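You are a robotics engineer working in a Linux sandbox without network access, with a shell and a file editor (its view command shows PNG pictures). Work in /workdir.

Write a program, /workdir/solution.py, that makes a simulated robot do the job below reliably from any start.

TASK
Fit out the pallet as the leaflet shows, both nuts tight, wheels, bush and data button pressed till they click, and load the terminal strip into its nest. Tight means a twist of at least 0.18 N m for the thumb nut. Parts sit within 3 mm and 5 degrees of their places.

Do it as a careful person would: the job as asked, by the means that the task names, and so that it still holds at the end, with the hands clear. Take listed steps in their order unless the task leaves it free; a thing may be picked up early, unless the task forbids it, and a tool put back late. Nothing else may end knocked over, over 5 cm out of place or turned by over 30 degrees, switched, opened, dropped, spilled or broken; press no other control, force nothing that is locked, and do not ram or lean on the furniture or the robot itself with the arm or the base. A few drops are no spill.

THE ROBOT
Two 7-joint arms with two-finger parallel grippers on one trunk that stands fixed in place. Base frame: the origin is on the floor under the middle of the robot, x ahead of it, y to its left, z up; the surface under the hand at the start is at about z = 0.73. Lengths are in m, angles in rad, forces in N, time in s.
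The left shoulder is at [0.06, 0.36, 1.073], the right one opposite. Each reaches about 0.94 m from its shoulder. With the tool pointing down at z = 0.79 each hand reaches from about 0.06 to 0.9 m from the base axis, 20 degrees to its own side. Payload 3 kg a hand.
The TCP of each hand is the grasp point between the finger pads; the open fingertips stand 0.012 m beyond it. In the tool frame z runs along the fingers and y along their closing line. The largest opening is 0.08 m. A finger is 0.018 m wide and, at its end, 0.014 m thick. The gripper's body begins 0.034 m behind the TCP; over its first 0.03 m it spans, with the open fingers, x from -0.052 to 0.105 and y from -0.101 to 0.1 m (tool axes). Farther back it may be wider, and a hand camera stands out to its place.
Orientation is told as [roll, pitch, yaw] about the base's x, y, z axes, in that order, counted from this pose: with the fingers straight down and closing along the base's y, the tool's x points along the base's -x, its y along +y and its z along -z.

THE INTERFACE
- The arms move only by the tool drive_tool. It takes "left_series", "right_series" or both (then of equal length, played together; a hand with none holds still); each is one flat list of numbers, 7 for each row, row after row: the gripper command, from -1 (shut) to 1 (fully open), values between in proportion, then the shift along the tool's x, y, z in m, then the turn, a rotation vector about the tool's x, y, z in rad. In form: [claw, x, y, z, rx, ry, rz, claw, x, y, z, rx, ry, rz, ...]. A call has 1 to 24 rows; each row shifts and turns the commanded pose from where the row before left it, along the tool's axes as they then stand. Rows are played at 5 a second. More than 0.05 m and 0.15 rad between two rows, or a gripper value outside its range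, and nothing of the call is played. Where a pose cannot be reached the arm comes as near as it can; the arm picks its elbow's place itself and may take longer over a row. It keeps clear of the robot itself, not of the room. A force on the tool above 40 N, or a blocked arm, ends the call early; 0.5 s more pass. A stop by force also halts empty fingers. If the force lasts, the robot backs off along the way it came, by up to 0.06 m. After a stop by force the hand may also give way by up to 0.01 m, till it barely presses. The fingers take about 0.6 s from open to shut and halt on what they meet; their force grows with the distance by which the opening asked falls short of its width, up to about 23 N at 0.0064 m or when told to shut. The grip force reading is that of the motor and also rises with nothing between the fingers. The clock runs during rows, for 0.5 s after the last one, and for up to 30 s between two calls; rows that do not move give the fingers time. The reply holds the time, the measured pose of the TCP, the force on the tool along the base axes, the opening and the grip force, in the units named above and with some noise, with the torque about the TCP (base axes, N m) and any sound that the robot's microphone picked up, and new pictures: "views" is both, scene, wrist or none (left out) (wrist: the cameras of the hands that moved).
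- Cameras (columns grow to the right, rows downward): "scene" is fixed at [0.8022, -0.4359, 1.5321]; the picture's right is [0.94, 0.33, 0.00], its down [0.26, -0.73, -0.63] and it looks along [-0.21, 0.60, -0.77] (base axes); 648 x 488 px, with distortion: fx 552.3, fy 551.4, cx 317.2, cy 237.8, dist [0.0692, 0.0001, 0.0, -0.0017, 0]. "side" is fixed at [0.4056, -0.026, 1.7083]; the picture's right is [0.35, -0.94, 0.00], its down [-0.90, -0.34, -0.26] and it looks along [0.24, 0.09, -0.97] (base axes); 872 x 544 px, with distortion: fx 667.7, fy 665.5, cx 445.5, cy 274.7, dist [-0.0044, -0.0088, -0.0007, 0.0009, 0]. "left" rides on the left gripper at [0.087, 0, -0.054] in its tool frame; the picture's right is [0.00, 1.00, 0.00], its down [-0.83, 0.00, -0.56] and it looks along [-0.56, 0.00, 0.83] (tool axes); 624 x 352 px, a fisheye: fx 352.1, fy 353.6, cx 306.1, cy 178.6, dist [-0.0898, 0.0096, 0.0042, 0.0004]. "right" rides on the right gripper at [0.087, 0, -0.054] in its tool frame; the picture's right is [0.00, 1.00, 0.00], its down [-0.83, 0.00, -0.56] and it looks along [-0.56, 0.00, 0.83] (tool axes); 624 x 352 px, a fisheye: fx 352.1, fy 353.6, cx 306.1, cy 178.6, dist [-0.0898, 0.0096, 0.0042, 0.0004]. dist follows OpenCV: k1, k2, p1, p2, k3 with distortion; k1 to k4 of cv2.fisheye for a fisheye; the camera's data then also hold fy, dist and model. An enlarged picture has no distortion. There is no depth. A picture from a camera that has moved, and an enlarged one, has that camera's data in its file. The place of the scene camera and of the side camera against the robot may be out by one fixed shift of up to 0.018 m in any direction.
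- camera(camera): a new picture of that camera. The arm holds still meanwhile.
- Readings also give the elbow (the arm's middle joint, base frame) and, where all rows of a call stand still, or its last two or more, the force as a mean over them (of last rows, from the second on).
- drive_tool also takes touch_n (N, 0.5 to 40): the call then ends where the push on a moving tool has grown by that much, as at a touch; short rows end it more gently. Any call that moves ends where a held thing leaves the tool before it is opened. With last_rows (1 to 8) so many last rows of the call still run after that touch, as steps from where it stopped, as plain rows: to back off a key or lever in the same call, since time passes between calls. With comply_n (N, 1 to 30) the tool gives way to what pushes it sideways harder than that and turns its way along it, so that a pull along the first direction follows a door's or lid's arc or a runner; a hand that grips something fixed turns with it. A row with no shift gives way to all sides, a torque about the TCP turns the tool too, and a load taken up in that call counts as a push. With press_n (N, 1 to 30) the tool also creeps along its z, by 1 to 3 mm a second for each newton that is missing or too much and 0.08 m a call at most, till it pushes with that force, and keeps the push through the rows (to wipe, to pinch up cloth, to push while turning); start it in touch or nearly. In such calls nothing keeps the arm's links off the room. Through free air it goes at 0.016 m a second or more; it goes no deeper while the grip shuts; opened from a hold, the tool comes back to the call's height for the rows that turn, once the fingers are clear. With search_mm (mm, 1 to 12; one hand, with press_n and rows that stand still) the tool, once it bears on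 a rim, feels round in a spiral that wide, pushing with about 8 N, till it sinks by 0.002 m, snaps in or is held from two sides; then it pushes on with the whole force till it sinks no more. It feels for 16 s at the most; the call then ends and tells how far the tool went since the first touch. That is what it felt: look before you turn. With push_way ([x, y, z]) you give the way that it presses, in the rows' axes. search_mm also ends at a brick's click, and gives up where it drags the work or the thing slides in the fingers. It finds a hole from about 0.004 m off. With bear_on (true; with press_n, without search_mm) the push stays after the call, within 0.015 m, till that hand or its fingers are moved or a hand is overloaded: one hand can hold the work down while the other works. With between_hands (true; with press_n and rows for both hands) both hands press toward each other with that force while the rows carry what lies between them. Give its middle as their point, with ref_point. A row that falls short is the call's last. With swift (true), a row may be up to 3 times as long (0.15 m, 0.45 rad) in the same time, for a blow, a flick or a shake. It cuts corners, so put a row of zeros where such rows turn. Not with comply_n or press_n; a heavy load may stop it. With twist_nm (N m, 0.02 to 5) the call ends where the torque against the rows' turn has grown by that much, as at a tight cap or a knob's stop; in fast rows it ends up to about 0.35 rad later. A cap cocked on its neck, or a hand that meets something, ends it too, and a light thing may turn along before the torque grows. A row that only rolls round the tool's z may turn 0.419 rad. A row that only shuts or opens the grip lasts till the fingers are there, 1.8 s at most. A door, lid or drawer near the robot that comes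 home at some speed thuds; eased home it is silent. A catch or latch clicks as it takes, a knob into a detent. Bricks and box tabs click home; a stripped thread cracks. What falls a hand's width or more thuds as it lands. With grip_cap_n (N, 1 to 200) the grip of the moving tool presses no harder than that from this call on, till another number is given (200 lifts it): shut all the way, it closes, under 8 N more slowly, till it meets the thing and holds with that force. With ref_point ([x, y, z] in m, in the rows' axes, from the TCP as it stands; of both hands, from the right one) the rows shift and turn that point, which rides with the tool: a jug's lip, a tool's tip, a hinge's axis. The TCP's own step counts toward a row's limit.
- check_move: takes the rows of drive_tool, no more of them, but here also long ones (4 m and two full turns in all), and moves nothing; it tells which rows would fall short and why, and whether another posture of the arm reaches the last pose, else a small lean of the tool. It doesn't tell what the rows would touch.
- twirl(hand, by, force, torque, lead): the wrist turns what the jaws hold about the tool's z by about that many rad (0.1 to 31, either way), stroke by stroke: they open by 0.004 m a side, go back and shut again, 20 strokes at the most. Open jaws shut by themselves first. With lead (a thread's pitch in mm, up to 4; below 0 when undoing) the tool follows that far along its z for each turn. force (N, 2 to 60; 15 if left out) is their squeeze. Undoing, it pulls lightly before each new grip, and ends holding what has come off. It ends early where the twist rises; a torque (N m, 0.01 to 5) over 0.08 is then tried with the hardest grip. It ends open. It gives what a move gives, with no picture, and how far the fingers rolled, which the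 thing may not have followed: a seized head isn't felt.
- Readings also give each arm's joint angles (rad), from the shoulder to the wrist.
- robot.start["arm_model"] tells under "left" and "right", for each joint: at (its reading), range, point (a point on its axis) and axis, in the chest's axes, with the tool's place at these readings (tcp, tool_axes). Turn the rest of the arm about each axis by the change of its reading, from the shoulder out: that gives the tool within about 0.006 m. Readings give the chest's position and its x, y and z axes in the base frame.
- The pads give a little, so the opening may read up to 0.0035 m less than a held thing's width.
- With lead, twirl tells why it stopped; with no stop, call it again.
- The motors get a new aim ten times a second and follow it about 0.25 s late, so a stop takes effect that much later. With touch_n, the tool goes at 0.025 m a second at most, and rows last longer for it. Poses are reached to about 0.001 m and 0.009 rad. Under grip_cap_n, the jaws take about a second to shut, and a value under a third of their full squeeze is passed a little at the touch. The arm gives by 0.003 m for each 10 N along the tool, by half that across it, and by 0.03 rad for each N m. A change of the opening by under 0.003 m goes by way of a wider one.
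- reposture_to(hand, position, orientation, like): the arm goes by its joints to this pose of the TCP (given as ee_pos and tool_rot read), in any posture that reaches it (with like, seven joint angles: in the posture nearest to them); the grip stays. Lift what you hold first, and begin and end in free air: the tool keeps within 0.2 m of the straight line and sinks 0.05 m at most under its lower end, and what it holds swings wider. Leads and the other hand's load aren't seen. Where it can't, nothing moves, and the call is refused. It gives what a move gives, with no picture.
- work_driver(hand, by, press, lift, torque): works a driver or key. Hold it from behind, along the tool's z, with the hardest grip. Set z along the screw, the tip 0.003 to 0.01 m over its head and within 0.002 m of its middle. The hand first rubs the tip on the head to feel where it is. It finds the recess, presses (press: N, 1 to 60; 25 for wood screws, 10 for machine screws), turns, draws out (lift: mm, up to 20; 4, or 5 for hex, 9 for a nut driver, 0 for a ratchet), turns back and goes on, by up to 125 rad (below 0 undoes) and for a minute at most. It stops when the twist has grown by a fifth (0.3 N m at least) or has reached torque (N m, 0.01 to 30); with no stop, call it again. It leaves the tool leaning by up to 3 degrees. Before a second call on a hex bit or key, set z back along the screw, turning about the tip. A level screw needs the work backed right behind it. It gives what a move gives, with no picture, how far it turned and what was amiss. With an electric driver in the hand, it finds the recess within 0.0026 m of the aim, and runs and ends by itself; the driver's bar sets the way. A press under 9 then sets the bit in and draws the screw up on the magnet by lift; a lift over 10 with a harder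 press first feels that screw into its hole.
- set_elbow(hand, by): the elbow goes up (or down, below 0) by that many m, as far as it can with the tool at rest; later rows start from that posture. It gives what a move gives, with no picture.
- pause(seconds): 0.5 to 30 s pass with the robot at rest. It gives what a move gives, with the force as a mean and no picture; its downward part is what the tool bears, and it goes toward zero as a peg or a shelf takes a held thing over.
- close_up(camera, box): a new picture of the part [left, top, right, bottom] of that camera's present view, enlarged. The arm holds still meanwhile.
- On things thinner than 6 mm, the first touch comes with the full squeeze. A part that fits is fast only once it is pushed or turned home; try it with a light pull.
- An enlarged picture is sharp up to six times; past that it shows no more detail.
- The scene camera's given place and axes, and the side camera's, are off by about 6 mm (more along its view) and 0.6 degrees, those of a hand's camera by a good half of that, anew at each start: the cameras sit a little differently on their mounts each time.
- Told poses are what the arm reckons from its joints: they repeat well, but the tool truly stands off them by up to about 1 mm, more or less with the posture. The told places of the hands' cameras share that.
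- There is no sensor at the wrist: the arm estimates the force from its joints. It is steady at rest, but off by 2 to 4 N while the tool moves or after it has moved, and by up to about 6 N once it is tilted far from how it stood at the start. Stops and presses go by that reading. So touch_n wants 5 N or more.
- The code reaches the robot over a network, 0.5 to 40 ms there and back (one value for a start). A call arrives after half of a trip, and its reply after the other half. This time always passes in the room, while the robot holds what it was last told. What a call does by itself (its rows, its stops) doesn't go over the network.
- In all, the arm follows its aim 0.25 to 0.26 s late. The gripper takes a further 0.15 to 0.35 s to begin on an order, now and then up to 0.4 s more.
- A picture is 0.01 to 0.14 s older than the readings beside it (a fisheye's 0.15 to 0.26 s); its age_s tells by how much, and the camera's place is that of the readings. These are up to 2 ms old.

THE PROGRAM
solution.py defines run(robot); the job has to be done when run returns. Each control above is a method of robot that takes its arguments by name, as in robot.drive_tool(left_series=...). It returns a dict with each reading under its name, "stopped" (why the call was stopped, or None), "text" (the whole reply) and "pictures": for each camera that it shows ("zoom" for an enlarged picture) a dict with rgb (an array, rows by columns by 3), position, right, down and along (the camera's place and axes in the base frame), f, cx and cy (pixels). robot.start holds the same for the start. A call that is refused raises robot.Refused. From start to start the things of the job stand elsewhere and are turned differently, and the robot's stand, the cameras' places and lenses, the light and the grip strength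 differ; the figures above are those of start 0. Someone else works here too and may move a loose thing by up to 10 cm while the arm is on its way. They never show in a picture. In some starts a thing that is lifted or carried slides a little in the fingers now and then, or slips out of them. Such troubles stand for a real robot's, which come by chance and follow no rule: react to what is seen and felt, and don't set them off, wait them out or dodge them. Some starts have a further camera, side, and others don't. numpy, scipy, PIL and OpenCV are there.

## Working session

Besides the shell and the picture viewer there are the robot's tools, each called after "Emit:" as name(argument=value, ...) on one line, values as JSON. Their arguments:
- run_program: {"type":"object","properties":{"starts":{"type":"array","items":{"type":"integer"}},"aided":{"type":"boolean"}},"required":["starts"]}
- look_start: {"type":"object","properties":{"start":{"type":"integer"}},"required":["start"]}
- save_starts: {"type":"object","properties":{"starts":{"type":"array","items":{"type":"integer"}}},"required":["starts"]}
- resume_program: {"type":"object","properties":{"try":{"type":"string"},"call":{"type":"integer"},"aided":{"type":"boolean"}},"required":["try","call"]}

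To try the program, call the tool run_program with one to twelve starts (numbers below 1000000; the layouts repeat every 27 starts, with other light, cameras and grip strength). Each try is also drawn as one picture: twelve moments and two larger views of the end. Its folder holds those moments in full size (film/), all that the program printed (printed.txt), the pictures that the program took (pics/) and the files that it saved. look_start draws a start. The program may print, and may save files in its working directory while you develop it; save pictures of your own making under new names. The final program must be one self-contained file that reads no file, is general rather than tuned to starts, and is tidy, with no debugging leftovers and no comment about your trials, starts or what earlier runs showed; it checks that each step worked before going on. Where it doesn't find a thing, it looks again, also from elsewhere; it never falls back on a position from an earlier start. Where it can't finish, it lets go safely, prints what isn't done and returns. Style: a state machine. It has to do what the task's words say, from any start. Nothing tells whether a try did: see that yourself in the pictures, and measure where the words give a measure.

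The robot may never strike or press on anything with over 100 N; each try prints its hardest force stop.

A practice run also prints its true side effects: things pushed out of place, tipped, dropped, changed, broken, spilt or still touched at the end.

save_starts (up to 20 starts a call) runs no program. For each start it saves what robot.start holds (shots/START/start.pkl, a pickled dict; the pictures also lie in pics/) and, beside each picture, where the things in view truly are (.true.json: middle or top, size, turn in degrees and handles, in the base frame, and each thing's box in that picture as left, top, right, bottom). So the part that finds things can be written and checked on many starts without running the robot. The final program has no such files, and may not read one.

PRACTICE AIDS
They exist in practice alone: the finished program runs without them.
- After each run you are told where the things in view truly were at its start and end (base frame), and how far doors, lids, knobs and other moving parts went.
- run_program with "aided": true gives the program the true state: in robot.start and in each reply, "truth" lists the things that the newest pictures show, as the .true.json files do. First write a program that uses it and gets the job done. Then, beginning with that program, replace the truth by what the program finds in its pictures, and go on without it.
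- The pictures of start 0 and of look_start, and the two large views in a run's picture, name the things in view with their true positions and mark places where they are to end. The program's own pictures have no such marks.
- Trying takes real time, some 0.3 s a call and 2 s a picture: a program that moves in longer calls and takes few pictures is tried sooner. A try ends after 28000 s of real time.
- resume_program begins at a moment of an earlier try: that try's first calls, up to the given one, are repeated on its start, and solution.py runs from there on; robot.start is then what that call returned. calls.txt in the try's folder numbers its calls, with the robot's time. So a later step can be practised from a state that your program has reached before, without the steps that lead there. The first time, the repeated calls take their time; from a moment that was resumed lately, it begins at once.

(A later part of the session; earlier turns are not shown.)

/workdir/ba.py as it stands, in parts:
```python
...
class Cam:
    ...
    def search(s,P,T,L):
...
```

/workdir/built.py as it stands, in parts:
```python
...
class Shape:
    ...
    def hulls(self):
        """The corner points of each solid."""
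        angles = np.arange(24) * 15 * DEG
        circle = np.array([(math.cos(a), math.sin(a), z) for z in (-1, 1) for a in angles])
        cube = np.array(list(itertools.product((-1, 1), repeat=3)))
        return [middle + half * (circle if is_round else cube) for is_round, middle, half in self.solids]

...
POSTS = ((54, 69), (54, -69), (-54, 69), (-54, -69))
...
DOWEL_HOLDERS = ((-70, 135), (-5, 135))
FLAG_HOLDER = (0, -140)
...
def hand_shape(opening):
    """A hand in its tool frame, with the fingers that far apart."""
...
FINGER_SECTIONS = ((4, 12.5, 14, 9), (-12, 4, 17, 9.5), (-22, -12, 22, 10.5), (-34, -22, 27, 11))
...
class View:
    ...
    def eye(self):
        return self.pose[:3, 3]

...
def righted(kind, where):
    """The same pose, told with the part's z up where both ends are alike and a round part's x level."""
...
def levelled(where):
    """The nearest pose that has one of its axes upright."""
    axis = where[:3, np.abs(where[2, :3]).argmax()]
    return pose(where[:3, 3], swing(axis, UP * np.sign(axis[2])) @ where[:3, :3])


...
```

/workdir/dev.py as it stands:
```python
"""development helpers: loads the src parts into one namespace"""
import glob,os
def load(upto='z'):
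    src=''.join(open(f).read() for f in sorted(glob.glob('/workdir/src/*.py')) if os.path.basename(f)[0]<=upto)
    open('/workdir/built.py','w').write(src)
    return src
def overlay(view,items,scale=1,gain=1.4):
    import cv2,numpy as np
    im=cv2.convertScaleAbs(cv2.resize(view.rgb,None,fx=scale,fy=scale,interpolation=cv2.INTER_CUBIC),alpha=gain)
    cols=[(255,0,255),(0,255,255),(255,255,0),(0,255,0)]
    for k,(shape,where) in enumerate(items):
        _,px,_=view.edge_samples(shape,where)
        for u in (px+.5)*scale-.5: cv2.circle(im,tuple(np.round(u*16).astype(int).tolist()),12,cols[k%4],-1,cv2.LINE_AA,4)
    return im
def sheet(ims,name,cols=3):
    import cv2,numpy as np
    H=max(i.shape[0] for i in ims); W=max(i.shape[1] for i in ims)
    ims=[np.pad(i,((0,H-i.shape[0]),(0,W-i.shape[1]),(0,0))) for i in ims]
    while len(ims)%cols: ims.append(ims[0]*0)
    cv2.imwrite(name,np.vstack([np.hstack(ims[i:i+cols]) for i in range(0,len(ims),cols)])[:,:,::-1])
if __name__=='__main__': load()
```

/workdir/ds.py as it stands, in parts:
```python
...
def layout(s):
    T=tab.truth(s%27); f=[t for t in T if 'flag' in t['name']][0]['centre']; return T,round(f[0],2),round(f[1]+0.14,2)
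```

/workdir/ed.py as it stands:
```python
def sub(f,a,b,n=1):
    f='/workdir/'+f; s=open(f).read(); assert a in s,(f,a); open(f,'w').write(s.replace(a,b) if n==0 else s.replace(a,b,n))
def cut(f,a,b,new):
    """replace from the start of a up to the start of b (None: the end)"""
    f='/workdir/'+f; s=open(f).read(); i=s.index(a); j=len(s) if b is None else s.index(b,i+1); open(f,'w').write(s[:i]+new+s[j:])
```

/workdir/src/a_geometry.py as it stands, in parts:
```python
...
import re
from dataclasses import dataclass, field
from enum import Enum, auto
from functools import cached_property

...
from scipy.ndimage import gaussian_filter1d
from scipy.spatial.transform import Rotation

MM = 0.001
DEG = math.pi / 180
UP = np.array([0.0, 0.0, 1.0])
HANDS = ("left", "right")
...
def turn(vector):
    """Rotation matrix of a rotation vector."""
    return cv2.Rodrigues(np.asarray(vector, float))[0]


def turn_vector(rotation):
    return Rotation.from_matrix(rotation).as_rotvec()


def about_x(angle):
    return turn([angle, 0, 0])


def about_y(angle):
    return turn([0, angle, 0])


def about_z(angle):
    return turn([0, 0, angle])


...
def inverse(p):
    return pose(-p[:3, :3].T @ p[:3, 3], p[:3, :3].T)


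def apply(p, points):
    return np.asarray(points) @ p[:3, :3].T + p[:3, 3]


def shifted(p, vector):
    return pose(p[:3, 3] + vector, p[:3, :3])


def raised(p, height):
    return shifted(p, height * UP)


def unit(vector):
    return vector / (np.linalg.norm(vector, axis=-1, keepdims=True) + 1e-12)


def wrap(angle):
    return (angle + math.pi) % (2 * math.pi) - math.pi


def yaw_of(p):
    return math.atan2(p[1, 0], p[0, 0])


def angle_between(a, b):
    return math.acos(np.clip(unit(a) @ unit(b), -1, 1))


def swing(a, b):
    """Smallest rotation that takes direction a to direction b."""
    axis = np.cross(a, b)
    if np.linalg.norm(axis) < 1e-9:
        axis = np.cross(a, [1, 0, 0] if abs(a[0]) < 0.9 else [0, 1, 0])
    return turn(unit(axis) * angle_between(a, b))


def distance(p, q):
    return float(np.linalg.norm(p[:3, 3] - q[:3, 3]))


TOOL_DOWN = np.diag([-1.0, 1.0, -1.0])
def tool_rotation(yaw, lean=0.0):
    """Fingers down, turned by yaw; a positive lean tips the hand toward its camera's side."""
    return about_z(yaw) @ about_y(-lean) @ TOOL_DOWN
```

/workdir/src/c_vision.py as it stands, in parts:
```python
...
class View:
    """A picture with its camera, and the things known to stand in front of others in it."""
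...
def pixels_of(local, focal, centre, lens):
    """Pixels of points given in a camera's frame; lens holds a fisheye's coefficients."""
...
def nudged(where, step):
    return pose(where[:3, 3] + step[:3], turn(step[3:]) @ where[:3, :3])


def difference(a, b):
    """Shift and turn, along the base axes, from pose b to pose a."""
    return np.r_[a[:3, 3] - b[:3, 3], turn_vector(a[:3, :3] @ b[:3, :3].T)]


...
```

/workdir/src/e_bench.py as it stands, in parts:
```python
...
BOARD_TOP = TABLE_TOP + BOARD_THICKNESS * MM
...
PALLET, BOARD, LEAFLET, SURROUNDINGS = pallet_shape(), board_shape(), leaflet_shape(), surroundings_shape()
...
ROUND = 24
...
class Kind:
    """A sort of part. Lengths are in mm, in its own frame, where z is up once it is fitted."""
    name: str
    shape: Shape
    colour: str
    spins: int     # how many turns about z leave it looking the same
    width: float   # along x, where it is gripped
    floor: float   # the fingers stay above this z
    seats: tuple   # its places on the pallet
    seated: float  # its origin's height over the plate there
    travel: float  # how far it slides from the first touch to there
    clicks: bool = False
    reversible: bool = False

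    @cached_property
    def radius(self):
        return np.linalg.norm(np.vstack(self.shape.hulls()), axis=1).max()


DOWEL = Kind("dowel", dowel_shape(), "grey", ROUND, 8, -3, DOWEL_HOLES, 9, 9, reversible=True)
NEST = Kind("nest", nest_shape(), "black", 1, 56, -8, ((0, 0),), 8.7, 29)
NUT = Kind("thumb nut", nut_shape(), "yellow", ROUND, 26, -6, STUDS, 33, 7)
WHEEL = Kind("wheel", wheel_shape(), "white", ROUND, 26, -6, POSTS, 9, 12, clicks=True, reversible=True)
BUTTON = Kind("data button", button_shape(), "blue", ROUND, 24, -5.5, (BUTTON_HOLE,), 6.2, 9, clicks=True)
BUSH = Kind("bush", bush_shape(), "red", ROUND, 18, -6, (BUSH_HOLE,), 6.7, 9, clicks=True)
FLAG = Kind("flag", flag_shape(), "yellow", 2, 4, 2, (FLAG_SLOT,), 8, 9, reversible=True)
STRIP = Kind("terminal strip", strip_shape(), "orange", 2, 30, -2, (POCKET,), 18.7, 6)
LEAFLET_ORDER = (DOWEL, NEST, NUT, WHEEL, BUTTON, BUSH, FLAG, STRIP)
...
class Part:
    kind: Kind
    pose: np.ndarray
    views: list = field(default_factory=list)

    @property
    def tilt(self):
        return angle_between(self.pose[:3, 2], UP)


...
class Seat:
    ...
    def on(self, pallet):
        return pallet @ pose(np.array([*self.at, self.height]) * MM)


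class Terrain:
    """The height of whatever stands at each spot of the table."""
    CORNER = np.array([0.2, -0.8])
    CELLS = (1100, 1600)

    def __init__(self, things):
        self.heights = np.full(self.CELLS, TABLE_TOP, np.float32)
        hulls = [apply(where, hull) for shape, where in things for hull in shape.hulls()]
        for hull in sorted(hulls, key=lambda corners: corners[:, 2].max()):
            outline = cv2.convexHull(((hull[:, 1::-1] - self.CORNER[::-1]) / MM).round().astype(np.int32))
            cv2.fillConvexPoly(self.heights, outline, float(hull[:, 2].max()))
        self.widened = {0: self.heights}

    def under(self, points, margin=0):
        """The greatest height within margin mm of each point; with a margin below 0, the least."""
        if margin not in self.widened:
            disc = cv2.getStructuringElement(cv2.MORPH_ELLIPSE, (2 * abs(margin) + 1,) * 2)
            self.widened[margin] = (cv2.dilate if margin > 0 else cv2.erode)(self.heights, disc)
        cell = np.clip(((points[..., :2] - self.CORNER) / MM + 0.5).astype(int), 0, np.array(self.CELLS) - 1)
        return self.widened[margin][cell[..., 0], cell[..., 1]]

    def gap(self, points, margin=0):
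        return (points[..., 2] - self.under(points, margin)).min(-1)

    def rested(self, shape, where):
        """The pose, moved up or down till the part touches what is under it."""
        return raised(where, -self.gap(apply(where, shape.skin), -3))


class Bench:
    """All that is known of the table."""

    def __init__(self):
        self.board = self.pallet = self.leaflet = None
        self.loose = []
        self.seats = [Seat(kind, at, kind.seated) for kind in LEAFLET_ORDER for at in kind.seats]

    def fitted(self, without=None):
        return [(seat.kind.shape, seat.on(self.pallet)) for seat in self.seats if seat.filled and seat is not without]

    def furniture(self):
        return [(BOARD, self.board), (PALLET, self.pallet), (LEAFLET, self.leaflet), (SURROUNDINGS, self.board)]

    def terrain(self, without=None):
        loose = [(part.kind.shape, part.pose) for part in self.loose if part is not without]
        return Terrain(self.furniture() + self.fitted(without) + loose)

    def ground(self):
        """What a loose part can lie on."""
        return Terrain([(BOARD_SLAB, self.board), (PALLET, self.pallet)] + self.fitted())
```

```bash
cd /workdir; python - <<'E'
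from ed import *
cut('src/e_bench.py','        if margin not in self.widened:','        cell = np.clip','''        if margin not in self.widened:
            spread, square = (cv2.dilate if margin > 0 else cv2.erode), round(0.41 * abs(margin))
            self.widened[margin] = spread(spread(self.heights, np.ones((2 * square + 1,) * 2, np.uint8)),
                                          cv2.getStructuringElement(cv2.MORPH_CROSS, (3, 3)),
                                          iterations=abs(margin) - square)
''')
sub('src/e_bench.py','''    CORNER = np.array([0.2, -0.8])
    CELLS = (1100, 1600)''','''    CORNER = np.array([0.35, -0.65])
    CELLS = (850, 1450)''')
sub('src/e_bench.py','    views: list = field(default_factory=list)\n','    score: float = 1.0\n')
sub('src/a_geometry.py','from dataclasses import dataclass, field','from dataclasses import dataclass')
sub('src/a_geometry.py','from functools import cached_property','from functools import cache, cached_property')
sub('src/a_geometry.py','from scipy.spatial.transform','from scipy.optimize import linear_sum_assignment\nfrom scipy.spatial.transform')
cut('src/e_bench.py','    def rested(','\n\nclass Bench','')
E
cat > src/d_arm.py <<'E'


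# ---------------------------------------------------------------- the arms

class Mishap(Exception):
    """A step did not work out; the state machine takes stock and goes on from there."""


WRIST_BEHIND, WRIST_ASIDE = 0.207, 0.088
UPPER_ARM, FOREARM = 0.327, 0.393
LONGEST_SHIFT, LONGEST_TURN, MOST_ROWS = 0.045, 0.14, 24
GIVE_PER_NEWTON = 0.3 * MM


class Arm:
    """One arm: where it stands, where it was told to go, what it reaches, and its camera."""

    def __init__(self, robot, hand, readings):
        self.robot, self.hand, self.readings = robot, hand, readings
        self.side = 1 if hand == "left" else -1
        model = robot.start["arm_model"][hand]
        self.shoulder = np.array(robot.start["chest position"]) + model["point"][0]
        self.roll_range = model["range"][6]
        self.aim = self.pose
        self.claw = 1.0
        self.camera = View(robot.start["pictures"][hand])
        self.mount = inverse(self.pose) @ self.camera.told
        self.correction = np.eye(4)
        self.home = pose((0.42, 0.4 * self.side, 1.03), TOOL_DOWN)

    @property
    def pose(self):
        rotation = Rotation.from_euler("xyz", self.readings[self.hand + "_tool_rot"]).as_matrix()
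        return pose(self.readings[self.hand + "_ee_pos"], rotation @ TOOL_DOWN)

    @property
    def opening(self):
        return self.readings[self.hand + "_opening"]

    @property
    def twist(self):
        return self.readings[self.hand + "_ft_torque"][2]

    def posture(self, poses):
        """For tool poses, with the elbow up: the reach to spare, the last joint's angle and the wrist's place."""
        axis = poses[:, :3, 2]
        flange, elbow = poses[:, :3, 3] - WRIST_BEHIND * axis, self.shoulder
        for _ in range(3):
            aside = unit(square_to(elbow - flange, axis))
            wrist = flange + WRIST_ASIDE * aside
            span = np.linalg.norm(wrist - self.shoulder, axis=1, keepdims=True)
            along = np.minimum((UPPER_ARM ** 2 - FOREARM ** 2 + span ** 2) / (2 * span), UPPER_ARM)
            outward = (wrist - self.shoulder) / span
            elbow = self.shoulder + along * outward + np.sqrt(UPPER_ARM ** 2 - along ** 2) * unit(square_to(UP, outward))
        inward = unit(square_to(self.shoulder - flange, UP))
        bent = ((unit(wrist - elbow) * axis).sum(1) < math.cos(20 * DEG)) & ((aside * inward).sum(1) > 0.3)
        roll = self.side * np.arctan2((aside * poses[:, :3, 1]).sum(1), (aside * poses[:, :3, 0]).sum(1))
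        middle = np.mean(self.roll_range)
        return np.where(bent, UPPER_ARM + FOREARM - span[:, 0], -1), middle + wrap(roll - middle), wrist

    def bearing(self, point):
        return math.atan2(point[1] - self.shoulder[1], point[0] - self.shoulder[0])

    def way(self, goal, shares):
        """Poses on the straight way to the goal, turning the way round that the last joint allows."""
        ends = []
        for end in (self.aim, goal):
            lean = swing(-UP, end[:3, 2])
            _, (roll,), (wrist,) = self.posture(end[None])
            about = self.bearing(wrist) + self.side * roll
            yaw = about + wrap(yaw_of(lean.T @ end[:3, :3] @ TOOL_DOWN) - about)
            ends.append(np.r_[end[:3, 3], turn_vector(lean), yaw])
        steps = (ends[0] + share * (ends[1] - ends[0]) for share in shares)
        return np.array([pose(step[:3], turn(step[3:6]) @ tool_rotation(step[6])) for step in steps])

    def note(self, reply):
        """Keeps the readings of a reply and counts the clicks heard."""
        self.readings.update({key: value for key, value in reply.items() if key.startswith(HANDS)})
        self.readings["clicks"] += len(re.findall(r"heard: .*(snap|click)", reply["text"]))
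        return reply

    def set_opening(self, width):
        self.claw = float(np.clip(width / 0.04 - 1, -1, 1))

    def still(self, count):
        return [[self.claw] + [0.0] * 6] * count

    def rows_to(self, goal, step=LONGEST_SHIFT, turn_step=LONGEST_TURN):
        """Rows that take the commanded pose straight to the goal."""
        start, rows = self.aim, []
        change = difference(goal, start)
        count = max(1, math.ceil(np.linalg.norm(change[:3]) / step), math.ceil(np.linalg.norm(change[3:]) / turn_step))
        for index in range(1, count + 1):
            local = inverse(self.aim) @ nudged(start, change * index / count)
            rows += self.own_rows([np.r_[local[:3, 3], turn_vector(local[:3, :3])]])
        return rows

    def own_rows(self, steps):
        """Rows for shifts and turns along the tool's own axes."""
        steps = np.round(steps, 4)
        for step in steps:
            self.aim = self.aim @ pose(step[:3], turn(step[3:]))
        return [[self.claw, *step] for step in steps.tolist()]

    def play(self, rows, **options):
        """Plays rows. Returns whether they were stopped as the options ask; any other stop is a mishap."""
        for first in range(0, len(rows), MOST_ROWS):
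            series = [number for row in rows[first:first + MOST_ROWS] for number in row]
            reply = self.note(self.robot.drive_tool(**{self.hand + "_series": series}, **options))
            stop = reply["stopped"] or ("out of reach" if "out of reach" in reply["text"] else None)
            if stop or "press_n" in options:
                self.aim = self.pose
            if stop and not (options and re.search("asked|sank|feel|felt|search", stop)):
                raise Mishap(f"the {self.hand} arm was {stop}")
            if stop:
                return True
        return False

    def move(self, *goals, step=LONGEST_SHIFT, settle=0):
        """Moves through free air, then rests for some rows."""
        self.play([row for goal in goals for row in self.rows_to(goal, step)] + self.still(settle))
        if settle:
            error = difference(self.pose, self.aim)
            self.aim = nudged(self.aim, error * (1 if np.linalg.norm(error[:3]) > 1.5 * MM else 0.3))

    def feel_to(self, goal, force, step=0.004):
        """Moves to the goal unless something pushes back with that force first. Returns whether it did."""
        return self.play(self.rows_to(goal, step), touch_n=force)

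    def push_down(self, height, force):
        """Goes straight down to bear with that force on something expected at that height."""
        depth = max(self.aim[2, 3] - height, 0) + force * GIVE_PER_NEWTON + 2 * MM
        return self.feel_to(raised(self.aim, -depth), force, step=0.003)

    def work_fingers(self, width):
        self.set_opening(width)
        self.play(self.still(1))

    def looking_at(self, point, reach, rotation):
        """The tool's pose, turned so, that has the point in the middle of the picture at that distance."""
        return pose(point - rotation @ apply(self.mount, [0, 0, reach]), rotation)

    def view_of(self, picture):
        view = View(picture, self.correction)
        view.screens = [(hand_shape(self.opening), self.pose)]
        return view

    def overview(self):
        return self.view_of(self.robot.camera(camera=self.hand)["pictures"][self.hand])

    def close_up(self, point, radius):
        """An enlarged picture of a ball round the point."""
        camera = self.camera
        local = apply(inverse(self.pose @ self.mount @ self.correction), [point])
        half = np.clip(radius / np.linalg.norm(local) * camera.focal[0], 52, camera.size[1] / 2)
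        middle = np.clip(pixels_of(local, camera.focal, camera.centre, camera.lens)[0], half, camera.size - half)
        box = np.r_[middle - half, middle + half].round().astype(int).tolist()
        return self.view_of(self.robot.close_up(camera=self.hand, box=box)["pictures"]["zoom"])
E
cat > src/g_planning.py <<'E'


# ---------------------------------------------------------------- planning grips and ways

PAD_POINT, PAD_TIP, PAD_HALF = 6, 12.5, 9  # mm: the point of the pad that takes a part, its end, its half width
PICK_PLAY, RELEASE_PLAY = 5, 2.5           # mm between each open finger and the part
LEAST_SPARE_REACH = 0.012
ROLL_MARGIN = 0.45
RELAY_COST = 5


def box_skin(low, high, spacing):
    """Points on the faces of a box given in mm."""
    lines = [np.linspace(a, b, math.ceil((b - a) / spacing) + 1) for a, b in zip(low, high)]
    grid = np.stack(np.meshgrid(*lines), -1).reshape(-1, 3)
    return grid[((grid == low) | (grid == high)).any(1)] * MM


# The hand's body, the box on its back, the camera with its bracket, and the last link, in the tool frame.
HAND_SKIN = np.vstack([box_skin((-20, -101, -90), (20, 101, -34), 14), box_skin((-52, -42, -95), (-24, 42, -60), 14),
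                       box_skin((20, -15, -95), (75, 15, -66), 15), box_skin((70, -24, -72), (98, 24, -54), 14),
                       box_skin((80, -24, -100), (112, 24, -74), 16), box_skin((-40, -40, -230), (40, 40, -100), 40)])
WRIST_SKIN = 0.07 * unit(np.array([p for p in itertools.product((-1, 0, 1), repeat=3) if any(p)], float))


@cache
def finger_skin(width, play):
    """The room that the fingers take between holding that width and standing off it by play."""
    one = np.vstack([box_skin((-half, width / 2, near), (half, width / 2 + play + thickness, far), 4 if far > 10 else 7)
                     for near, far, thickness, half in FINGER_SECTIONS])
    return np.vstack([one, one * [1, -1, 1]])


def carried(poses, points):
    """The points of the tool frame for each of many poses."""
    return points @ poses[:, :3, :3].transpose(0, 2, 1) + poses[:, None, :3, 3]


def pose_costs(arm, poses, terrain, fingers):
    """How awkward each tool pose is; infinite if it is out of reach or would hit something."""
    spare, roll, wrist = arm.posture(poses)
    low, high = arm.roll_range
    costs = np.where((spare > LEAST_SPARE_REACH) & (roll > low + ROLL_MARGIN) & (roll < high - ROLL_MARGIN),
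                     60 * np.maximum(0.035 - spare, 0) + 0.25 * np.abs(roll) + 5 * np.abs(poses[:, 2, 1]), np.inf)
    left = np.flatnonzero(np.isfinite(costs))
    body = np.minimum(terrain.gap(carried(poses[left], HAND_SKIN), 7), terrain.gap(wrist[left, None] + WRIST_SKIN, 7))
    costs[left] += np.where(body < 3 * MM, np.inf, np.maximum(1.5 - body / 0.01, 0))
    left = np.flatnonzero(np.isfinite(costs))
    points = carried(poses[left], fingers)
    for margin, penalty in ((1, np.inf), (3, 2), (6, 0.7)):
        costs[left] += np.where(terrain.gap(points, margin) < 0.4 * MM, penalty, 0)
    return costs


@dataclass
class Grip:
    """The tool's pose in a part's frame, and the width in mm that it then holds."""
    tool: np.ndarray
    width: float
    cost: float = 0.0


def pad_depth(lean):
    """How far in mm the lowest corner of a leaning finger lies under its pad's point."""
    return (PAD_TIP - PAD_POINT) * math.cos(lean) + PAD_HALF * abs(math.sin(lean))


def grip_pose(point, yaw, lean):
    """The tool's pose that has its pad's point at that point, given in mm."""
    rotation = tool_rotation(yaw, lean)
    return pose((np.array(point) - PAD_POINT * rotation[:, 2]) * MM, rotation)


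@cache
def grips_of(kind):
    """The ways to hold a part, the plainest first. Those that lean far serve where it lies on its side."""
    grips = []
    leans = {sign * lean for lean in (0, 10, 20, 30, 35, 40, 45, 50, 55, 60) for sign in (-1, 1)}
    shifts = {NEST: (0, -20, 20, -40, 40), STRIP: (0, -12, 12)}.get(kind, (0,))
    sides = [(yaw, kind.width, kind.width / 2) for yaw in ((90, -90) if kind.spins == 1 else (90,))]
    if kind is FLAG:
        sides.append((0, 26, kind.width / 2))
    for (yaw, width, lying_height), lean, shift, lift in itertools.product(sides, sorted(leans), shifts, (0, 2.5)):
        toward_hand = unit(square_to(-tool_rotation(yaw * DEG, lean * DEG)[:, 2], UP))
        offsets = {0}
        if abs(lean) >= 30 and not shift:
            offsets.add(max(0, pad_depth((90 - abs(lean)) * DEG) + 1.3 - lying_height))
        for offset in offsets:
            point = offset * toward_hand + [0, shift, kind.floor + 2 + pad_depth(lean * DEG) + lift]
            cost = abs(lean) / 12 + abs(shift) / 25 + lift / 2 + offset / 2 + 3 * (width != kind.width)
            grips.append(Grip(grip_pose(point, yaw * DEG, lean * DEG), width, cost))
    return sorted(grips, key=lambda grip: grip.cost)


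def spun(kind, poses):
    """Each of the poses in all the turns that leave the part looking the same."""
    spins = np.array([pose(rotation=about_z(2 * math.pi * index / kind.spins)) for index in range(kind.spins)])
    return (np.array(poses)[:, None] @ spins).reshape(-1, 4, 4)


def turn_between(poses, other):
    return np.arccos(np.clip(((poses[:, :3, :3] * other[:3, :3]).sum((1, 2)) - 1) / 2, -1, 1))


@dataclass
class Move:
    """One arm takes a part with a grip and brings it to a target: its seat or a free spot."""
    arm: Arm
    part: Part
    grip: Grip
    pick: np.ndarray
    target: np.ndarray
    cost: float
    seat: Seat = None


class Planner:
    """Chooses arms, grips and places. The more doubt, the more it strays from its first choice."""

    def __init__(self, arms, bench):
        self.arms, self.bench = arms, bench
        self.doubt = 0.0
        self.chance = np.random.default_rng(0)

    def best(self, arm, poses, terrain, fingers, turned_from, extra=0.0):
        """The cost and the index of the best of some tool poses."""
        costs = pose_costs(arm, poses, terrain, fingers) + extra + 0.5 * turn_between(poses, turned_from)
        costs += self.doubt * self.chance.random(len(costs))
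        return costs.min(), costs.argmin()

    def placing(self, arm, kind, grip, terrain, targets, turned_from):
        """The cost of bringing a held part to the best of the (pose, cost) targets, and that pose."""
        poses = spun(kind, [where for where, _ in targets])
        cost, index = self.best(arm, poses @ grip.tool, terrain, finger_skin(grip.width, RELEASE_PLAY), turned_from,
                                np.repeat([cost for _, cost in targets], kind.spins))
        return cost, poses[index]

    def moving(self, part, targets, terrain):
        """The best way to take the part to one of the targets in one grip, or None."""
        best, poses = None, spun(part.kind, [part.pose])
        for grip, arm in itertools.product(grips_of(part.kind), self.arms):
            if not targets or (best and grip.cost >= best.cost):
                break
            picks = poses @ grip.tool
            cost, index = self.best(arm, picks, terrain, finger_skin(grip.width, PICK_PLAY), arm.aim)
            cost += grip.cost + 0.6 * (distance(arm.aim, arm.home) < 0.02)
            if cost < (best.cost if best else np.inf):
                more, target = self.placing(arm, part.kind, grip, terrain, targets, picks[index])
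                if cost + more < (best.cost if best else np.inf):
                    best = Move(arm, part, grip, picks[index], target, cost + more)
        return best

    def fitting(self, part, seat, terrain):
        move = self.moving(part, [(seat.on(self.bench.pallet), 0)], terrain)
        if move:
            move.seat = seat
        return move

    def free_spots(self, part, rotations, keep_clear=()):
        """Poses at which the part could stand on the board with room round it, each with a cost."""
        bench, spots = self.bench, []
        terrain = bench.terrain(part, keep_clear)
        grid = apply(bench.board, np.array(list(itertools.product(range(-105, 106, 21), range(-280, 281, 28), [0]))) * MM)
        far = np.max([np.linalg.norm((grid - arm.shoulder)[:, :2], axis=1) for arm in self.arms], 0)
        for rotation in rotations:
            skin = part.kind.shape.skin @ rotation.T
            points = grid[:, None] + skin
            cramped = sum(penalty * (terrain.under(points, margin).max(1) > BOARD_TOP + MM)
                          for margin, penalty in ((8, 100), (18, 2), (30, 1)))
            costs = cramped + 100 * (terrain.under(points, -8).min(1) < BOARD_TOP - MM) + 8 * np.maximum(far - 0.72, 0)
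            costs = costs + np.linalg.norm(grid - part.pose[:3, 3], axis=1)
            spots += [(pose(grid[index] - skin[:, 2].min() * UP, rotation), costs[index])
                      for index in np.argsort(costs)[:30] if costs[index] < 100]
        return spots

    def upright_spots(self, part, keep_clear=()):
        if part.kind in (DOWEL, FLAG):
            return self.empty_holders(part)
        yaws = (0,) if part.kind.spins == ROUND else np.arange(0, 360 / part.kind.spins, 45)
        return self.free_spots(part, [about_z(yaw * DEG) for yaw in yaws], keep_clear)

    def empty_holders(self, part):
        taken = [other.pose for other in self.bench.loose if other is not part]
        return [(where, 0) for kind, where in self.bench.holders()
                if kind is part.kind and all(distance(where, other) > 0.012 for other in taken)]

    def relaying(self, part, seat, terrain, keep_clear=()):
        """A move to a free spot, upright, from which the part can be fitted; failing that, any helpful move."""
        spots = self.upright_spots(part, keep_clear)
        for _ in range(8):
            move = self.moving(part, spots, terrain)
            onward = move and seat and self.fitting(Part(part.kind, move.target), seat, terrain)
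            if not move or not seat or onward:
                break
            spots = [(where, cost) for where, cost in spots if distance(where, move.target) > 0.03
                     or part.kind.spins != ROUND and abs(math.sin((yaw_of(where) - yaw_of(move.target)) / 2)) > 0.1]
        if move and (onward or not seat):
            move.cost += RELAY_COST + (onward.cost if onward else 0)
            return move
        if part.tilt < 45 * DEG:
            return None
        on_side = about_y(90 * DEG) if part.kind.spins != ROUND else about_x(90 * DEG)
        spots = self.free_spots(part, [about_z(yaw * DEG) @ on_side for yaw in range(0, 360, 45)], keep_clear)
        spots = [(where, cost) for where, cost in spots if angle_between(where[:3, 2], part.pose[:3, 2]) > 40 * DEG]
        move = self.moving(part, spots[::4], terrain)
        if move:
            move.cost += 10 * RELAY_COST
        return move

    def fetching(self, part, seat):
        """The first move of the best way to get the part into the seat, or None."""
        terrain = self.bench.terrain(part)
        direct = self.fitting(part, seat, terrain)
        if direct and direct.cost < RELAY_COST + 3:
            return direct
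        moves = [move for move in (direct, self.relaying(part, seat, terrain)) if move]
        return min(moves, key=lambda move: move.cost, default=None)

    def pairing(self, parts, seats):
        """Pairs of part and seat that make the least work in all, the easiest first."""
        costs = np.zeros((len(parts), len(seats)))
        for row, part in enumerate(parts if costs.size > 1 else []):
            terrain = self.bench.terrain(part)
            moves = (self.fitting(part, seat, terrain) for seat in seats)
            costs[row] = [min(move.cost if move else np.inf, RELAY_COST + 6) for move in moves]
        pairs = sorted(zip(*linear_sum_assignment(costs)), key=lambda pair: costs[pair])
        return [(parts[row], seats[column]) for row, column in pairs]

    def viewpoint(self, arm, point, reach, turn_by):
        """A pose from which the arm's camera sees the point, as near to that distance and turn as may be."""
        choices = list(itertools.product((1, 1.15, 1.3), (1, 0.7, 0.4, 0), (0, 10, 20, 30)))
        poses = np.array([arm.looking_at(point, reach * farther, tool_rotation(arm.bearing(point) + turn_by * share, lean * DEG))
                          for farther, share, lean in choices])
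        extra = np.array([5 * farther - 4 * share + lean / 20 for farther, share, lean in choices])
        costs = pose_costs(arm, poses, self.bench.terrain(), finger_skin(80, 0)) + extra
        return poses[costs.argmin()] if np.isfinite(costs.min()) else None

    def spare_reach(self, arm, point, lean):
        return arm.posture(pose(point, tool_rotation(arm.bearing(point), lean))[None])[0][0]

    def pallet_pull(self, spare):
        """How far the pallet has to come nearer for all its seats to be reached with that much to spare."""
        for pull in np.arange(0, 0.1, 0.005):
            pallet = shifted(self.bench.pallet, [-pull, 0, 0])
            if all(max(self.spare_reach(arm, seat.on(pallet)[:3, 3], (0 if seat.kind in (NUT, NEST) else 20) * DEG)
                       for arm in self.arms) > spare for seat in self.bench.seats):
                break
        return pull

    def post_grip(self, arm):
        """A grip on the pallet's front post on the arm's own side that leaves room for the other hand."""
        pallet, (x, y) = self.bench.pallet, POSTS[2]
        choices = list(itertools.product(range(60, 121, 15), (0, 10, 20, 30)))
        poses = np.array([pallet @ grip_pose((x, y * arm.side, 3 + pad_depth(lean * DEG)), -arm.side * yaw * DEG, lean * DEG)
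                          for yaw, lean in choices])
        own_side = (arm.side * carried(inverse(pallet) @ poses, HAND_SKIN)[..., 1]).min(1) > 0.012
        terrain = Terrain(self.bench.things(with_pallet=False))
        extra = np.where(own_side, [abs(yaw - 90) / 20 + lean / 30 for yaw, lean in choices], np.inf)
        cost, index = self.best(arm, poses, terrain, finger_skin(8, 8), arm.aim, extra)
        return poses[index] if np.isfinite(cost) else None


def route(arm, goal, terrain, load=None):
    """Waypoints to the goal that lift the hand and its load, given as points in the tool frame, over all things."""
    fine = arm.way(goal, np.linspace(0, 1, 9))
    swept = sum(np.linalg.norm(difference(a, b)[3:]) for a, b in zip(fine, fine[1:]))
    count = max(1, math.ceil(max(distance(arm.aim, goal) / (0.85 * LONGEST_SHIFT), swept / (0.95 * LONGEST_TURN))))
    fine = arm.way(goal, np.linspace(0, 1, 3 * count + 1))
    points = np.vstack([HAND_SKIN, finger_skin(round(arm.opening / MM / 4) * 4, 10), *([] if load is None else [load])])
    heights = fine[:, 2, 3] + np.maximum(0.012 - terrain.gap(carried(fine, points), 7), 0)
    heights = np.minimum(np.maximum.accumulate(heights), np.maximum.accumulate(heights[::-1])[::-1])
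    lifts = [(heights - fine[:, 2, 3])[max(index - 2, 0):index + 3].max() for index in range(0, len(fine), 3)]
    waypoints = [raised(waypoint, lift) for waypoint, lift in zip(fine[::3], lifts)]
    return waypoints[lifts[0] < MM:] + [goal] * int(lifts[-1] > 0)
E
python - <<'E'
from ed import *
sub('src/a_geometry.py','def wrap(','''def square_to(vector, axis):
    """The part of the vector that is square to a unit axis."""
    return vector - (vector * axis).sum(-1, keepdims=True) * axis


def wrap(''')
cut('src/e_bench.py','    def furniture(','    def ground(','''    def holders(self):
        """The kinds that stand in holders on the board, each with its pose there."""
        places = [(DOWEL, (*at, 18)) for at in DOWEL_HOLDERS] + [(FLAG, (*FLAG_HOLDER, 17))]
        return [(kind, self.board @ pose(np.array(place) * MM)) for kind, place in places]

    def things(self, without=None, with_pallet=True):
        furniture = [(BOARD, self.board), (LEAFLET, self.leaflet), (SURROUNDINGS, self.board)]
        loose = [(part.kind.shape, part.pose) for part in self.loose if part is not without]
        return furniture + [(PALLET, self.pallet)] * with_pallet + self.fitted(without) + loose

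    def terrain(self, without=None, more=()):
        return Terrain(self.things(without) + list(more))

''')
E
cat > t11.py <<'E'
"""planner on the true layouts"""
import dev,ds,sys,time,pickle; exec(dev.load('g'))
np.set_printoptions(precision=0,suppress=True,linewidth=200)
KN={'nest':NEST,'wheel':WHEEL,'nut':NUT,'bush':BUSH,'button':BUTTON,'strip':STRIP,'flag':FLAG,'dowel':DOWEL}
class R: pass
def setup(s):
    r=R(); r.start=pickle.load(open(f'shots/{s}/start.pkl','rb')); rd=dict(r.start,clicks=0); arms=[Arm(r,h,rd) for h in HANDS]
    for a in arms: a.aim=a.home
    T,c,y0=ds.layout(s); b=Bench(); b.board=pose((c,y0,.74)); b.pallet=pose((c+.04,y0,.757)); b.leaflet=pose((c+.137,y0+(.057 if s==22 else 0),.73))
    for t in T:
        k=[KN[n] for n in KN if n in t['name']]
        if not k: continue
        k=k[0]; P=np.array(t['centre'])
        if any(p.kind is k and np.linalg.norm(p.pose[:3,3]-P)<.008 for p in b.loose): continue
        Rm=about_z(t['yaw']*DEG+math.pi/2)
        if t['tilt']:
            d=P-b.board[:3,3]; out=np.array([np.sign(d[0]),0,0]) if abs(d[0])-.13>abs(d[1])-.31 else np.array([0,np.sign(d[1]),0])
            if t['tilt']==90: out=about_z(np.random.rand()*6.28)[:,0]
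            if k.spins!=ROUND: out=Rm[:,1]*np.sign(Rm[:,1]@out) if abs(Rm[:,1]@out)>.4 else Rm[:,0]*np.sign(Rm[:,0]@out)
            Rm=turn(np.cross(UP,out)*t['tilt']*DEG)@Rm
        H=np.vstack(k.shape.hulls()); w=pose(P-Rm@((H.max(0)+H.min(0))/2),Rm)
        if not t['tilt'] or t['tilt']==90: w=raised(w,round(apply(w,H)[:,2].min(),2)-apply(w,H)[:,2].min())
        b.loose.append(Part(k,righted(k,w)))
    return arms,b,c,y0
def desc(m):
    ln=lambda p:angle_between(p[:3,2],-UP)/DEG
    return f"{m.part.kind.name.split()[-1]}:{m.arm.hand[0].upper()}{'' if m.seat else '*'} c{m.cost:.1f}"+(f" {ln(m.pick):.0f}/{ln(m.target@m.grip.tool):.0f}" if m.grip.cost>.1 else '')
if __name__=='__main__':
  for s in [int(a) for a in sys.argv[1:]] or range(27):
    t0=time.time(); arms,b,c,y0=setup(s); pl=Planner(arms,b); out=[]
    if pl.pallet_pull(LEAST_SPARE_REACH+.004)>0:
        pull=pl.pallet_pull(.025); goal=shifted(b.pallet,[-pull,0,0]); out.append(f'PULL {pull*1e3:.0f}'); lane=[(PALLET,goal)]
        for p in b.loose:
            if Terrain(lane).under(apply(p.pose,p.kind.shape.skin),12).max()>.745:
                m=pl.relaying(p,None,b.terrain(p),lane); out.append(desc(m) if m else 'NOCLEAR')
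                if m: p.pose=m.target
        out.append(str([pl.post_grip(a) is not None for a in arms])); b.pallet=goal
    for a in arms:
        if any(pl.viewpoint(a,b.pallet[:3,3],.24,t) is None for t in(-1,0,1)): out.append('NOVIEW')
    for k in LEAFLET_ORDER:
        for n in range(10):
            seats=[x for x in b.seats if x.kind is k and not x.filled]; parts=[p for p in b.loose if p.kind is k]
            if not seats or not parts: break
            p,seat=pl.pairing(parts,seats)[0]; m=pl.fetching(p,seat)
            if not m: out.append('FAIL '+k.name); seat.filled=True; b.loose.remove(p); continue
            if m.cost>4 or not m.seat: out.append(desc(m))
            for a in arms: a.aim=raised(m.target@m.grip.tool,.05) if a is m.arm else a.home
            if m.seat: seat.filled=True; b.loose.remove(p)
            else: p.pose=m.target
    print(s,f'{time.time()-t0:.0f}s',' | '.join(out),flush=True)
E
python t11.py
```

```text
0 2s wheel:R c4.6 13/20
1 1s 
2 2s wheel:L c4.2 20/20 | bush:R* c58.3 35/35 | bush:R c10.2 50/40 | strip:R c6.3 30/30
3 2s PULL 40 | bush:R* c5.9 | [True, True] | nest:L c6.0 20/20 | button:R* c8.8 0/0
4 2s PULL 90 | wheel:L* c7.2 | [True, True] | nest:L c5.8 20/20 | wheel:L c4.0 11/20 | button:R* c8.8 | flag:R c6.0 10/10 | strip:R c6.1 30/30
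5 3s PULL 40 | wheel:L* c6.4 | [True, True] | nest:L* c16.2 3/10 | nest:L c7.3 30/30 | button:R* c7.3 | strip:R c7.7 10/10
6 1s PULL 95 | nut:L* c6.1 | [True, True]
7 1s 
8 2s PULL 40 | button:R* c6.2 | [True, True] | nut:R c5.6 30/30
9 2s PULL 45 | strip:L* c7.6 | [True, True] | nest:L c4.2 13/20
10 1s 
11 1s 
12 2s 
13 1s 
14 1s 
15 2s PULL 40 | [True, True] | nest:L c4.2 0/0 | button:R* c7.4 | FAIL terminal strip
16 2s PULL 40 | [True, True] | nest:L c4.2 0/0 | nut:R c4.4 | wheel:R c5.9 57/20 | strip:R c4.9 10/10
17 1s 
18 1s PULL 40 | wheel:R* c7.3 | bush:R* c6.4 | [True, True]
19 1s PULL 95 | wheel:L* c6.1 | wheel:L* c6.1 | nut:L* c7.0 | [True, True]
20 2s PULL 40 | wheel:R* c6.3 | [True, True] | nest:L c4.4 0/0 | FAIL bush
21 1s PULL 45 | bush:R* c6.1 | [True, True] | button:R* c7.7
22 2s PULL 40 | [True, True] | FAIL nest | FAIL bush
23 2s PULL 90 | strip:R* c7.8 | [True, True] | FAIL nest | wheel:L c4.2 29/10 | FAIL data button | bush:R c4.7 20/20 | flag:R c4.7
24 2s FAIL thumb nut | wheel:L c6.8 10/30 | button:R* c6.8
25 1s PULL 40 | wheel:L* c6.4 | [True, True] | nest:L c4.2 0/0 | nut:R c4.1 10/10 | strip:L c5.3 20/20
26 1s PULL 95 | wheel:L* c6.0 | [True, True]
```

```bash
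cd /workdir; python - <<'E'
from ed import *
f='src/g_planning.py'
cut(f,'@dataclass\nclass Grip','def pad_depth','''@dataclass
class Grip:
    """The tool's pose in a part's frame, and the width in mm that it then holds."""
    tool: np.ndarray
    width: float
    cost: float = 0.0
    onset: np.ndarray = None  # the tool's pose as it shuts, if that tips the part
    firm: bool = True         # good enough to fit the part with


''')
cut(f,'@cache\ndef grips_of','def spun','''def plain_grips(kind):
    """Grips across a part. Those that lean far serve where it lies on its side."""
    leans = {sign * lean for lean in (0, 10, 20, 30, 35, 40, 45, 50, 55, 60, 70, 80, 90) for sign in (-1, 1)}
    shifts = {NEST: (0, -20, 20, -40, 40), STRIP: (0, -12, 12)}.get(kind, (0,))
    sides = [(yaw, kind.width) for yaw in ((90, -90) if kind.spins == 1 else (90,))] + [(0, 26)] * (kind is FLAG)
    for (yaw, width), lean, shift, lift in itertools.product(sides, sorted(leans), shifts, (0, 2.5)):
        if abs(lean) > 30 and (kind is NEST or shift):
            continue
        toward_hand = unit(square_to(-tool_rotation(yaw * DEG, lean * DEG)[:, 2], UP))
        when_lying = max(0, pad_depth((90 - abs(lean)) * DEG) + 1.3 - kind.width / 2) if abs(lean) >= 30 else 0
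        for offset in {0, when_lying}:
            point = offset * toward_hand + [0, shift, kind.floor + 2 + pad_depth(lean * DEG) + lift]
            cost = abs(lean) / 12 + abs(shift) / 25 + lift / 2 + offset / 2 + 3 * (width != kind.width)
            yield Grip(grip_pose(point, yaw * DEG, lean * DEG), width, cost)


def reaching_grips(kind):
    """Grips that get at the strip or the nest where no plain one does: tipped over, or by a wall of the pocket."""
    if kind is STRIP:
        choices = [(0, 30, 0.5, tip) for tip in (-12, 12)]
    else:
        choices = [(x, width, 3, tip * np.sign(x)) for x, width in ((-25.25, 5.5), (18.25, 19.5)) for tip in (0, 6, 11)]
    for (x, width, floor, tip), yaw, shift, lean in itertools.product(choices, (90, -90), (0, -22, 22), (0, -15, 15)):
        if kind is STRIP or not lean:
            tool = grip_pose((x, shift, floor + pad_depth(lean * DEG)), yaw * DEG, lean * DEG)
            pivot = pose(np.array([x - np.sign(tip) * width / 2 * (kind is NEST), 0, floor]) * MM)
            onset = pivot @ pose(rotation=about_y(tip * DEG)) @ inverse(pivot) @ tool
            yield Grip(tool, width, 4 + abs(tip) / 5 + abs(shift) / 22 + abs(lean) / 12, onset, firm=False)


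@cache
def grips_of(kind):
    """The ways to hold a part, the plainest first."""
    return sorted([*plain_grips(kind), *(reaching_grips(kind) if kind in (NEST, STRIP) else ())], key=lambda grip: grip.cost)


''')
cut(f,'    def moving(','    def free_spots','''    def moving(self, part, targets, terrain, seat=None):
        """The best way to take the part to one of the targets in one grip, or None."""
        best, poses = None, spun(part.kind, [part.pose])
        for grip, arm in itertools.product(grips_of(part.kind), self.arms):
            if not targets or (best and grip.cost >= best.cost):
                break
            if seat and not grip.firm:
                continue
            picks = poses @ (grip.tool if grip.onset is None else grip.onset)
            cost, index = self.best(arm, picks, terrain, finger_skin(grip.width, PICK_PLAY), arm.aim)
            cost += grip.cost + 0.6 * (distance(arm.aim, arm.home) < 0.02)
            if cost < (best.cost if best else np.inf):
                more, target = self.placing(arm, part.kind, grip, terrain, targets, picks[index])
                if cost + more < (best.cost if best else np.inf):
                    best = Move(arm, part, grip, picks[index], target, cost + more, seat)
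        return best

    def fitting(self, part, seat, terrain):
        return self.moving(part, [(seat.on(self.bench.pallet), 0)], terrain, seat)

''')
cut(f,'    def relaying(','    def fetching','''    def stopovers(self, part, keep_clear):
        """Lists of targets for a part that cannot go to its seat at once, the most helpful list first."""
        yield self.upright_spots(part, keep_clear)
        turns = [about_z(yaw * DEG) for yaw in range(0, 360, 30)]
        if part.kind.rights_itself and part.tilt > 30 * DEG:
            tilt = about_x(part.kind.rights_itself * DEG)
            yield [(where, cost + 2) for where, cost in self.free_spots(part, [t @ tilt for t in turns], keep_clear)[::3]]
        if part.tilt > 40 * DEG:
            on_side = about_x(90 * DEG) if part.kind.spins == ROUND else about_y(90 * DEG)
            yield [(where, cost + 5) for where, cost in self.free_spots(part, [t @ on_side for t in turns], keep_clear)[::3]]

    def relaying(self, part, seat, terrain, keep_clear=(), may_chain=True):
        """A move to a free spot from which the part gets on to the seat, if there is one; or None."""
        for spots in itertools.islice(self.stopovers(part, keep_clear), 3 if may_chain else 2):
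            for _ in range(8):
                move = self.moving(part, spots, terrain)
                if not move:
                    break
                there = Part(part.kind, levelled(move.target))
                onward = seat and (self.fitting(there, seat, terrain) or may_chain and there.tilt > 40 * DEG
                                   and self.relaying(there, seat, terrain, may_chain=False))
                if onward or not seat:
                    move.cost += RELAY_COST + (onward.cost if onward else 0)
                    return move
                spots = [(where, cost) for where, cost in spots if not alike(part.kind, where, move.target)]
        return None

''')
sub(f,'def turn_between','''def alike(kind, a, b):
    """Whether two poses of a part would do equally well or badly."""
    if kind.spins != ROUND:
        return turn_between(spun(kind, [a]), b).min() < 0.1
    return angle_between(a[:3, 2], b[:3, 2]) < 0.1 and (distance(a, b) < 0.05 or a[2, 2] < 0.5)


def turn_between''')
cut(f,'    def spare_reach','    def post_grip','''    def pallet_pull(self, spare):
        """How far the pallet has to come nearer for all its seats to be reached with that much to spare."""
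        def reached(seat, pallet):
            point, lean = seat.on(pallet)[:3, 3], {NUT: 0, NEST: 3, STRIP: 3}.get(seat.kind, 18) * DEG
            return any(arm.posture(pose(point, tool_rotation(arm.bearing(point), share * lean))[None])[0] > spare
                       for arm in self.arms for share in (0, 1))

        pulls = np.arange(0, 0.1, 0.005)
        return next((pull for pull in pulls if all(reached(seat, shifted(self.bench.pallet, [-pull, 0, 0]))
                                                   for seat in self.bench.seats)), pulls[-1])

''')
sub(f,'''    costs = np.where((spare > LEAST_SPARE_REACH) & (roll > low + ROLL_MARGIN) & (roll < high - ROLL_MARGIN),
                     60 * np.maximum(0.035 - spare, 0) + 0.25 * np.abs(roll) + 5 * np.abs(poses[:, 2, 1]), np.inf)''','''    slant = np.abs(poses[:, 2, 1])
    possible = (spare > LEAST_SPARE_REACH) & (roll > low + ROLL_MARGIN) & (roll < high - ROLL_MARGIN) & (slant < 0.4)
    costs = np.where(possible & (poses[:, 2, 2] < -0.45),
                     60 * np.maximum(0.035 - spare, 0) + 0.25 * np.abs(roll) + 5 * slant, np.inf)''')
f='src/e_bench.py'
sub(f,'    reversible: bool = False\n','    reversible: bool = False\n    rights_itself: float = 0  # let go at this many degrees from upright, it surely ends upright\n')
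sub(f,'STUDS, 33, 7)','STUDS, 33, 7, rights_itself=22)')
sub(f,'clicks=True, reversible=True)','clicks=True, reversible=True, rights_itself=28)')
sub(f,'6.2, 9, clicks=True)','6.2, 9, clicks=True, rights_itself=8)')
sub(f,'6.7, 9, clicks=True)','6.7, 9, clicks=True, rights_itself=10)')
sub('t11.py','else: p.pose=m.target\n    print','else: p.pose=righted(k,levelled(m.target))\n    print')
sub('t11.py','pallet_pull(.025)','pallet_pull(.024)')
E
python t11.py
```

```text
0 2s wheel:R c4.6 13/20
1 1s 
2 2s wheel:L c4.2 20/20 | FAIL bush | strip:R c6.3 30/30
3 2s PULL 40 | bush:R* c5.9 | [True, True] | nest:L c6.0 20/20 | button:R* c8.8 0/0
4 2s PULL 90 | wheel:L* c7.2 | [True, True] | nest:L c5.8 20/20 | wheel:L c4.0 11/20 | button:R* c8.8 | flag:R c6.0 10/10 | strip:R c6.1 30/30
5 2s PULL 40 | wheel:L* c6.4 | [True, True] | nest:L* c16.2 3/10 | nest:L c7.3 30/30 | button:R* c7.3 | strip:R c7.7 10/10
6 1s strip:R* c8.3 0/0
7 1s 
8 2s PULL 30 | button:L* c5.9 | [True, True] | nut:R c5.5 30/30 | button:L c4.2 20/20
9 2s PULL 20 | [True, True] | nest:L c4.2 13/20 | flag:L c4.2 10/10
10 1s 
11 1s 
12 2s 
13 1s 
14 1s 
15 2s PULL 40 | [True, True] | nest:L c4.2 0/0 | button:R* c7.4 | strip:R* c16.5 12/0
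16 2s PULL 40 | [True, True] | nest:L c4.2 0/0 | nut:R c4.4 | wheel:R c5.9 57/20 | strip:R c4.9 10/10
17 1s 
18 2s PULL 30 | bush:R* c5.9 | [True, True]
19 1s 
20 5s PULL 30 | wheel:L* c5.9 | [True, True] | nest:L c4.4 0/0 | bush:R* c38.6 10/10 | bush:L* c20.9 20/60
21 2s PULL 20 | bush:L* c5.9 | [True, True] | button:R* c8.2
22 2s PULL 40 | [True, True] | nest:L* c14.5 0/0 | FAIL bush
23 3s PULL 80 | strip:R* c7.8 | [True, True] | nest:L* c17.8 6/0 | nut:L c5.2 20/20 | wheel:L c4.3 19/20 | button:L* c17.0 55/35 | button:L c5.1 20/20 | bush:R c4.9 30/30 | flag:R c4.7
24 3s nut:R* c17.4 16/48 | wheel:L c6.8 10/30 | button:R* c6.8
25 2s PULL 20 | wheel:L* c6.3 | [True, True] | nest:L c4.2 0/0 | nut:R c4.2 20/20 | strip:L c5.3 20/20
26 1s bush:R c4.0 20/20
```

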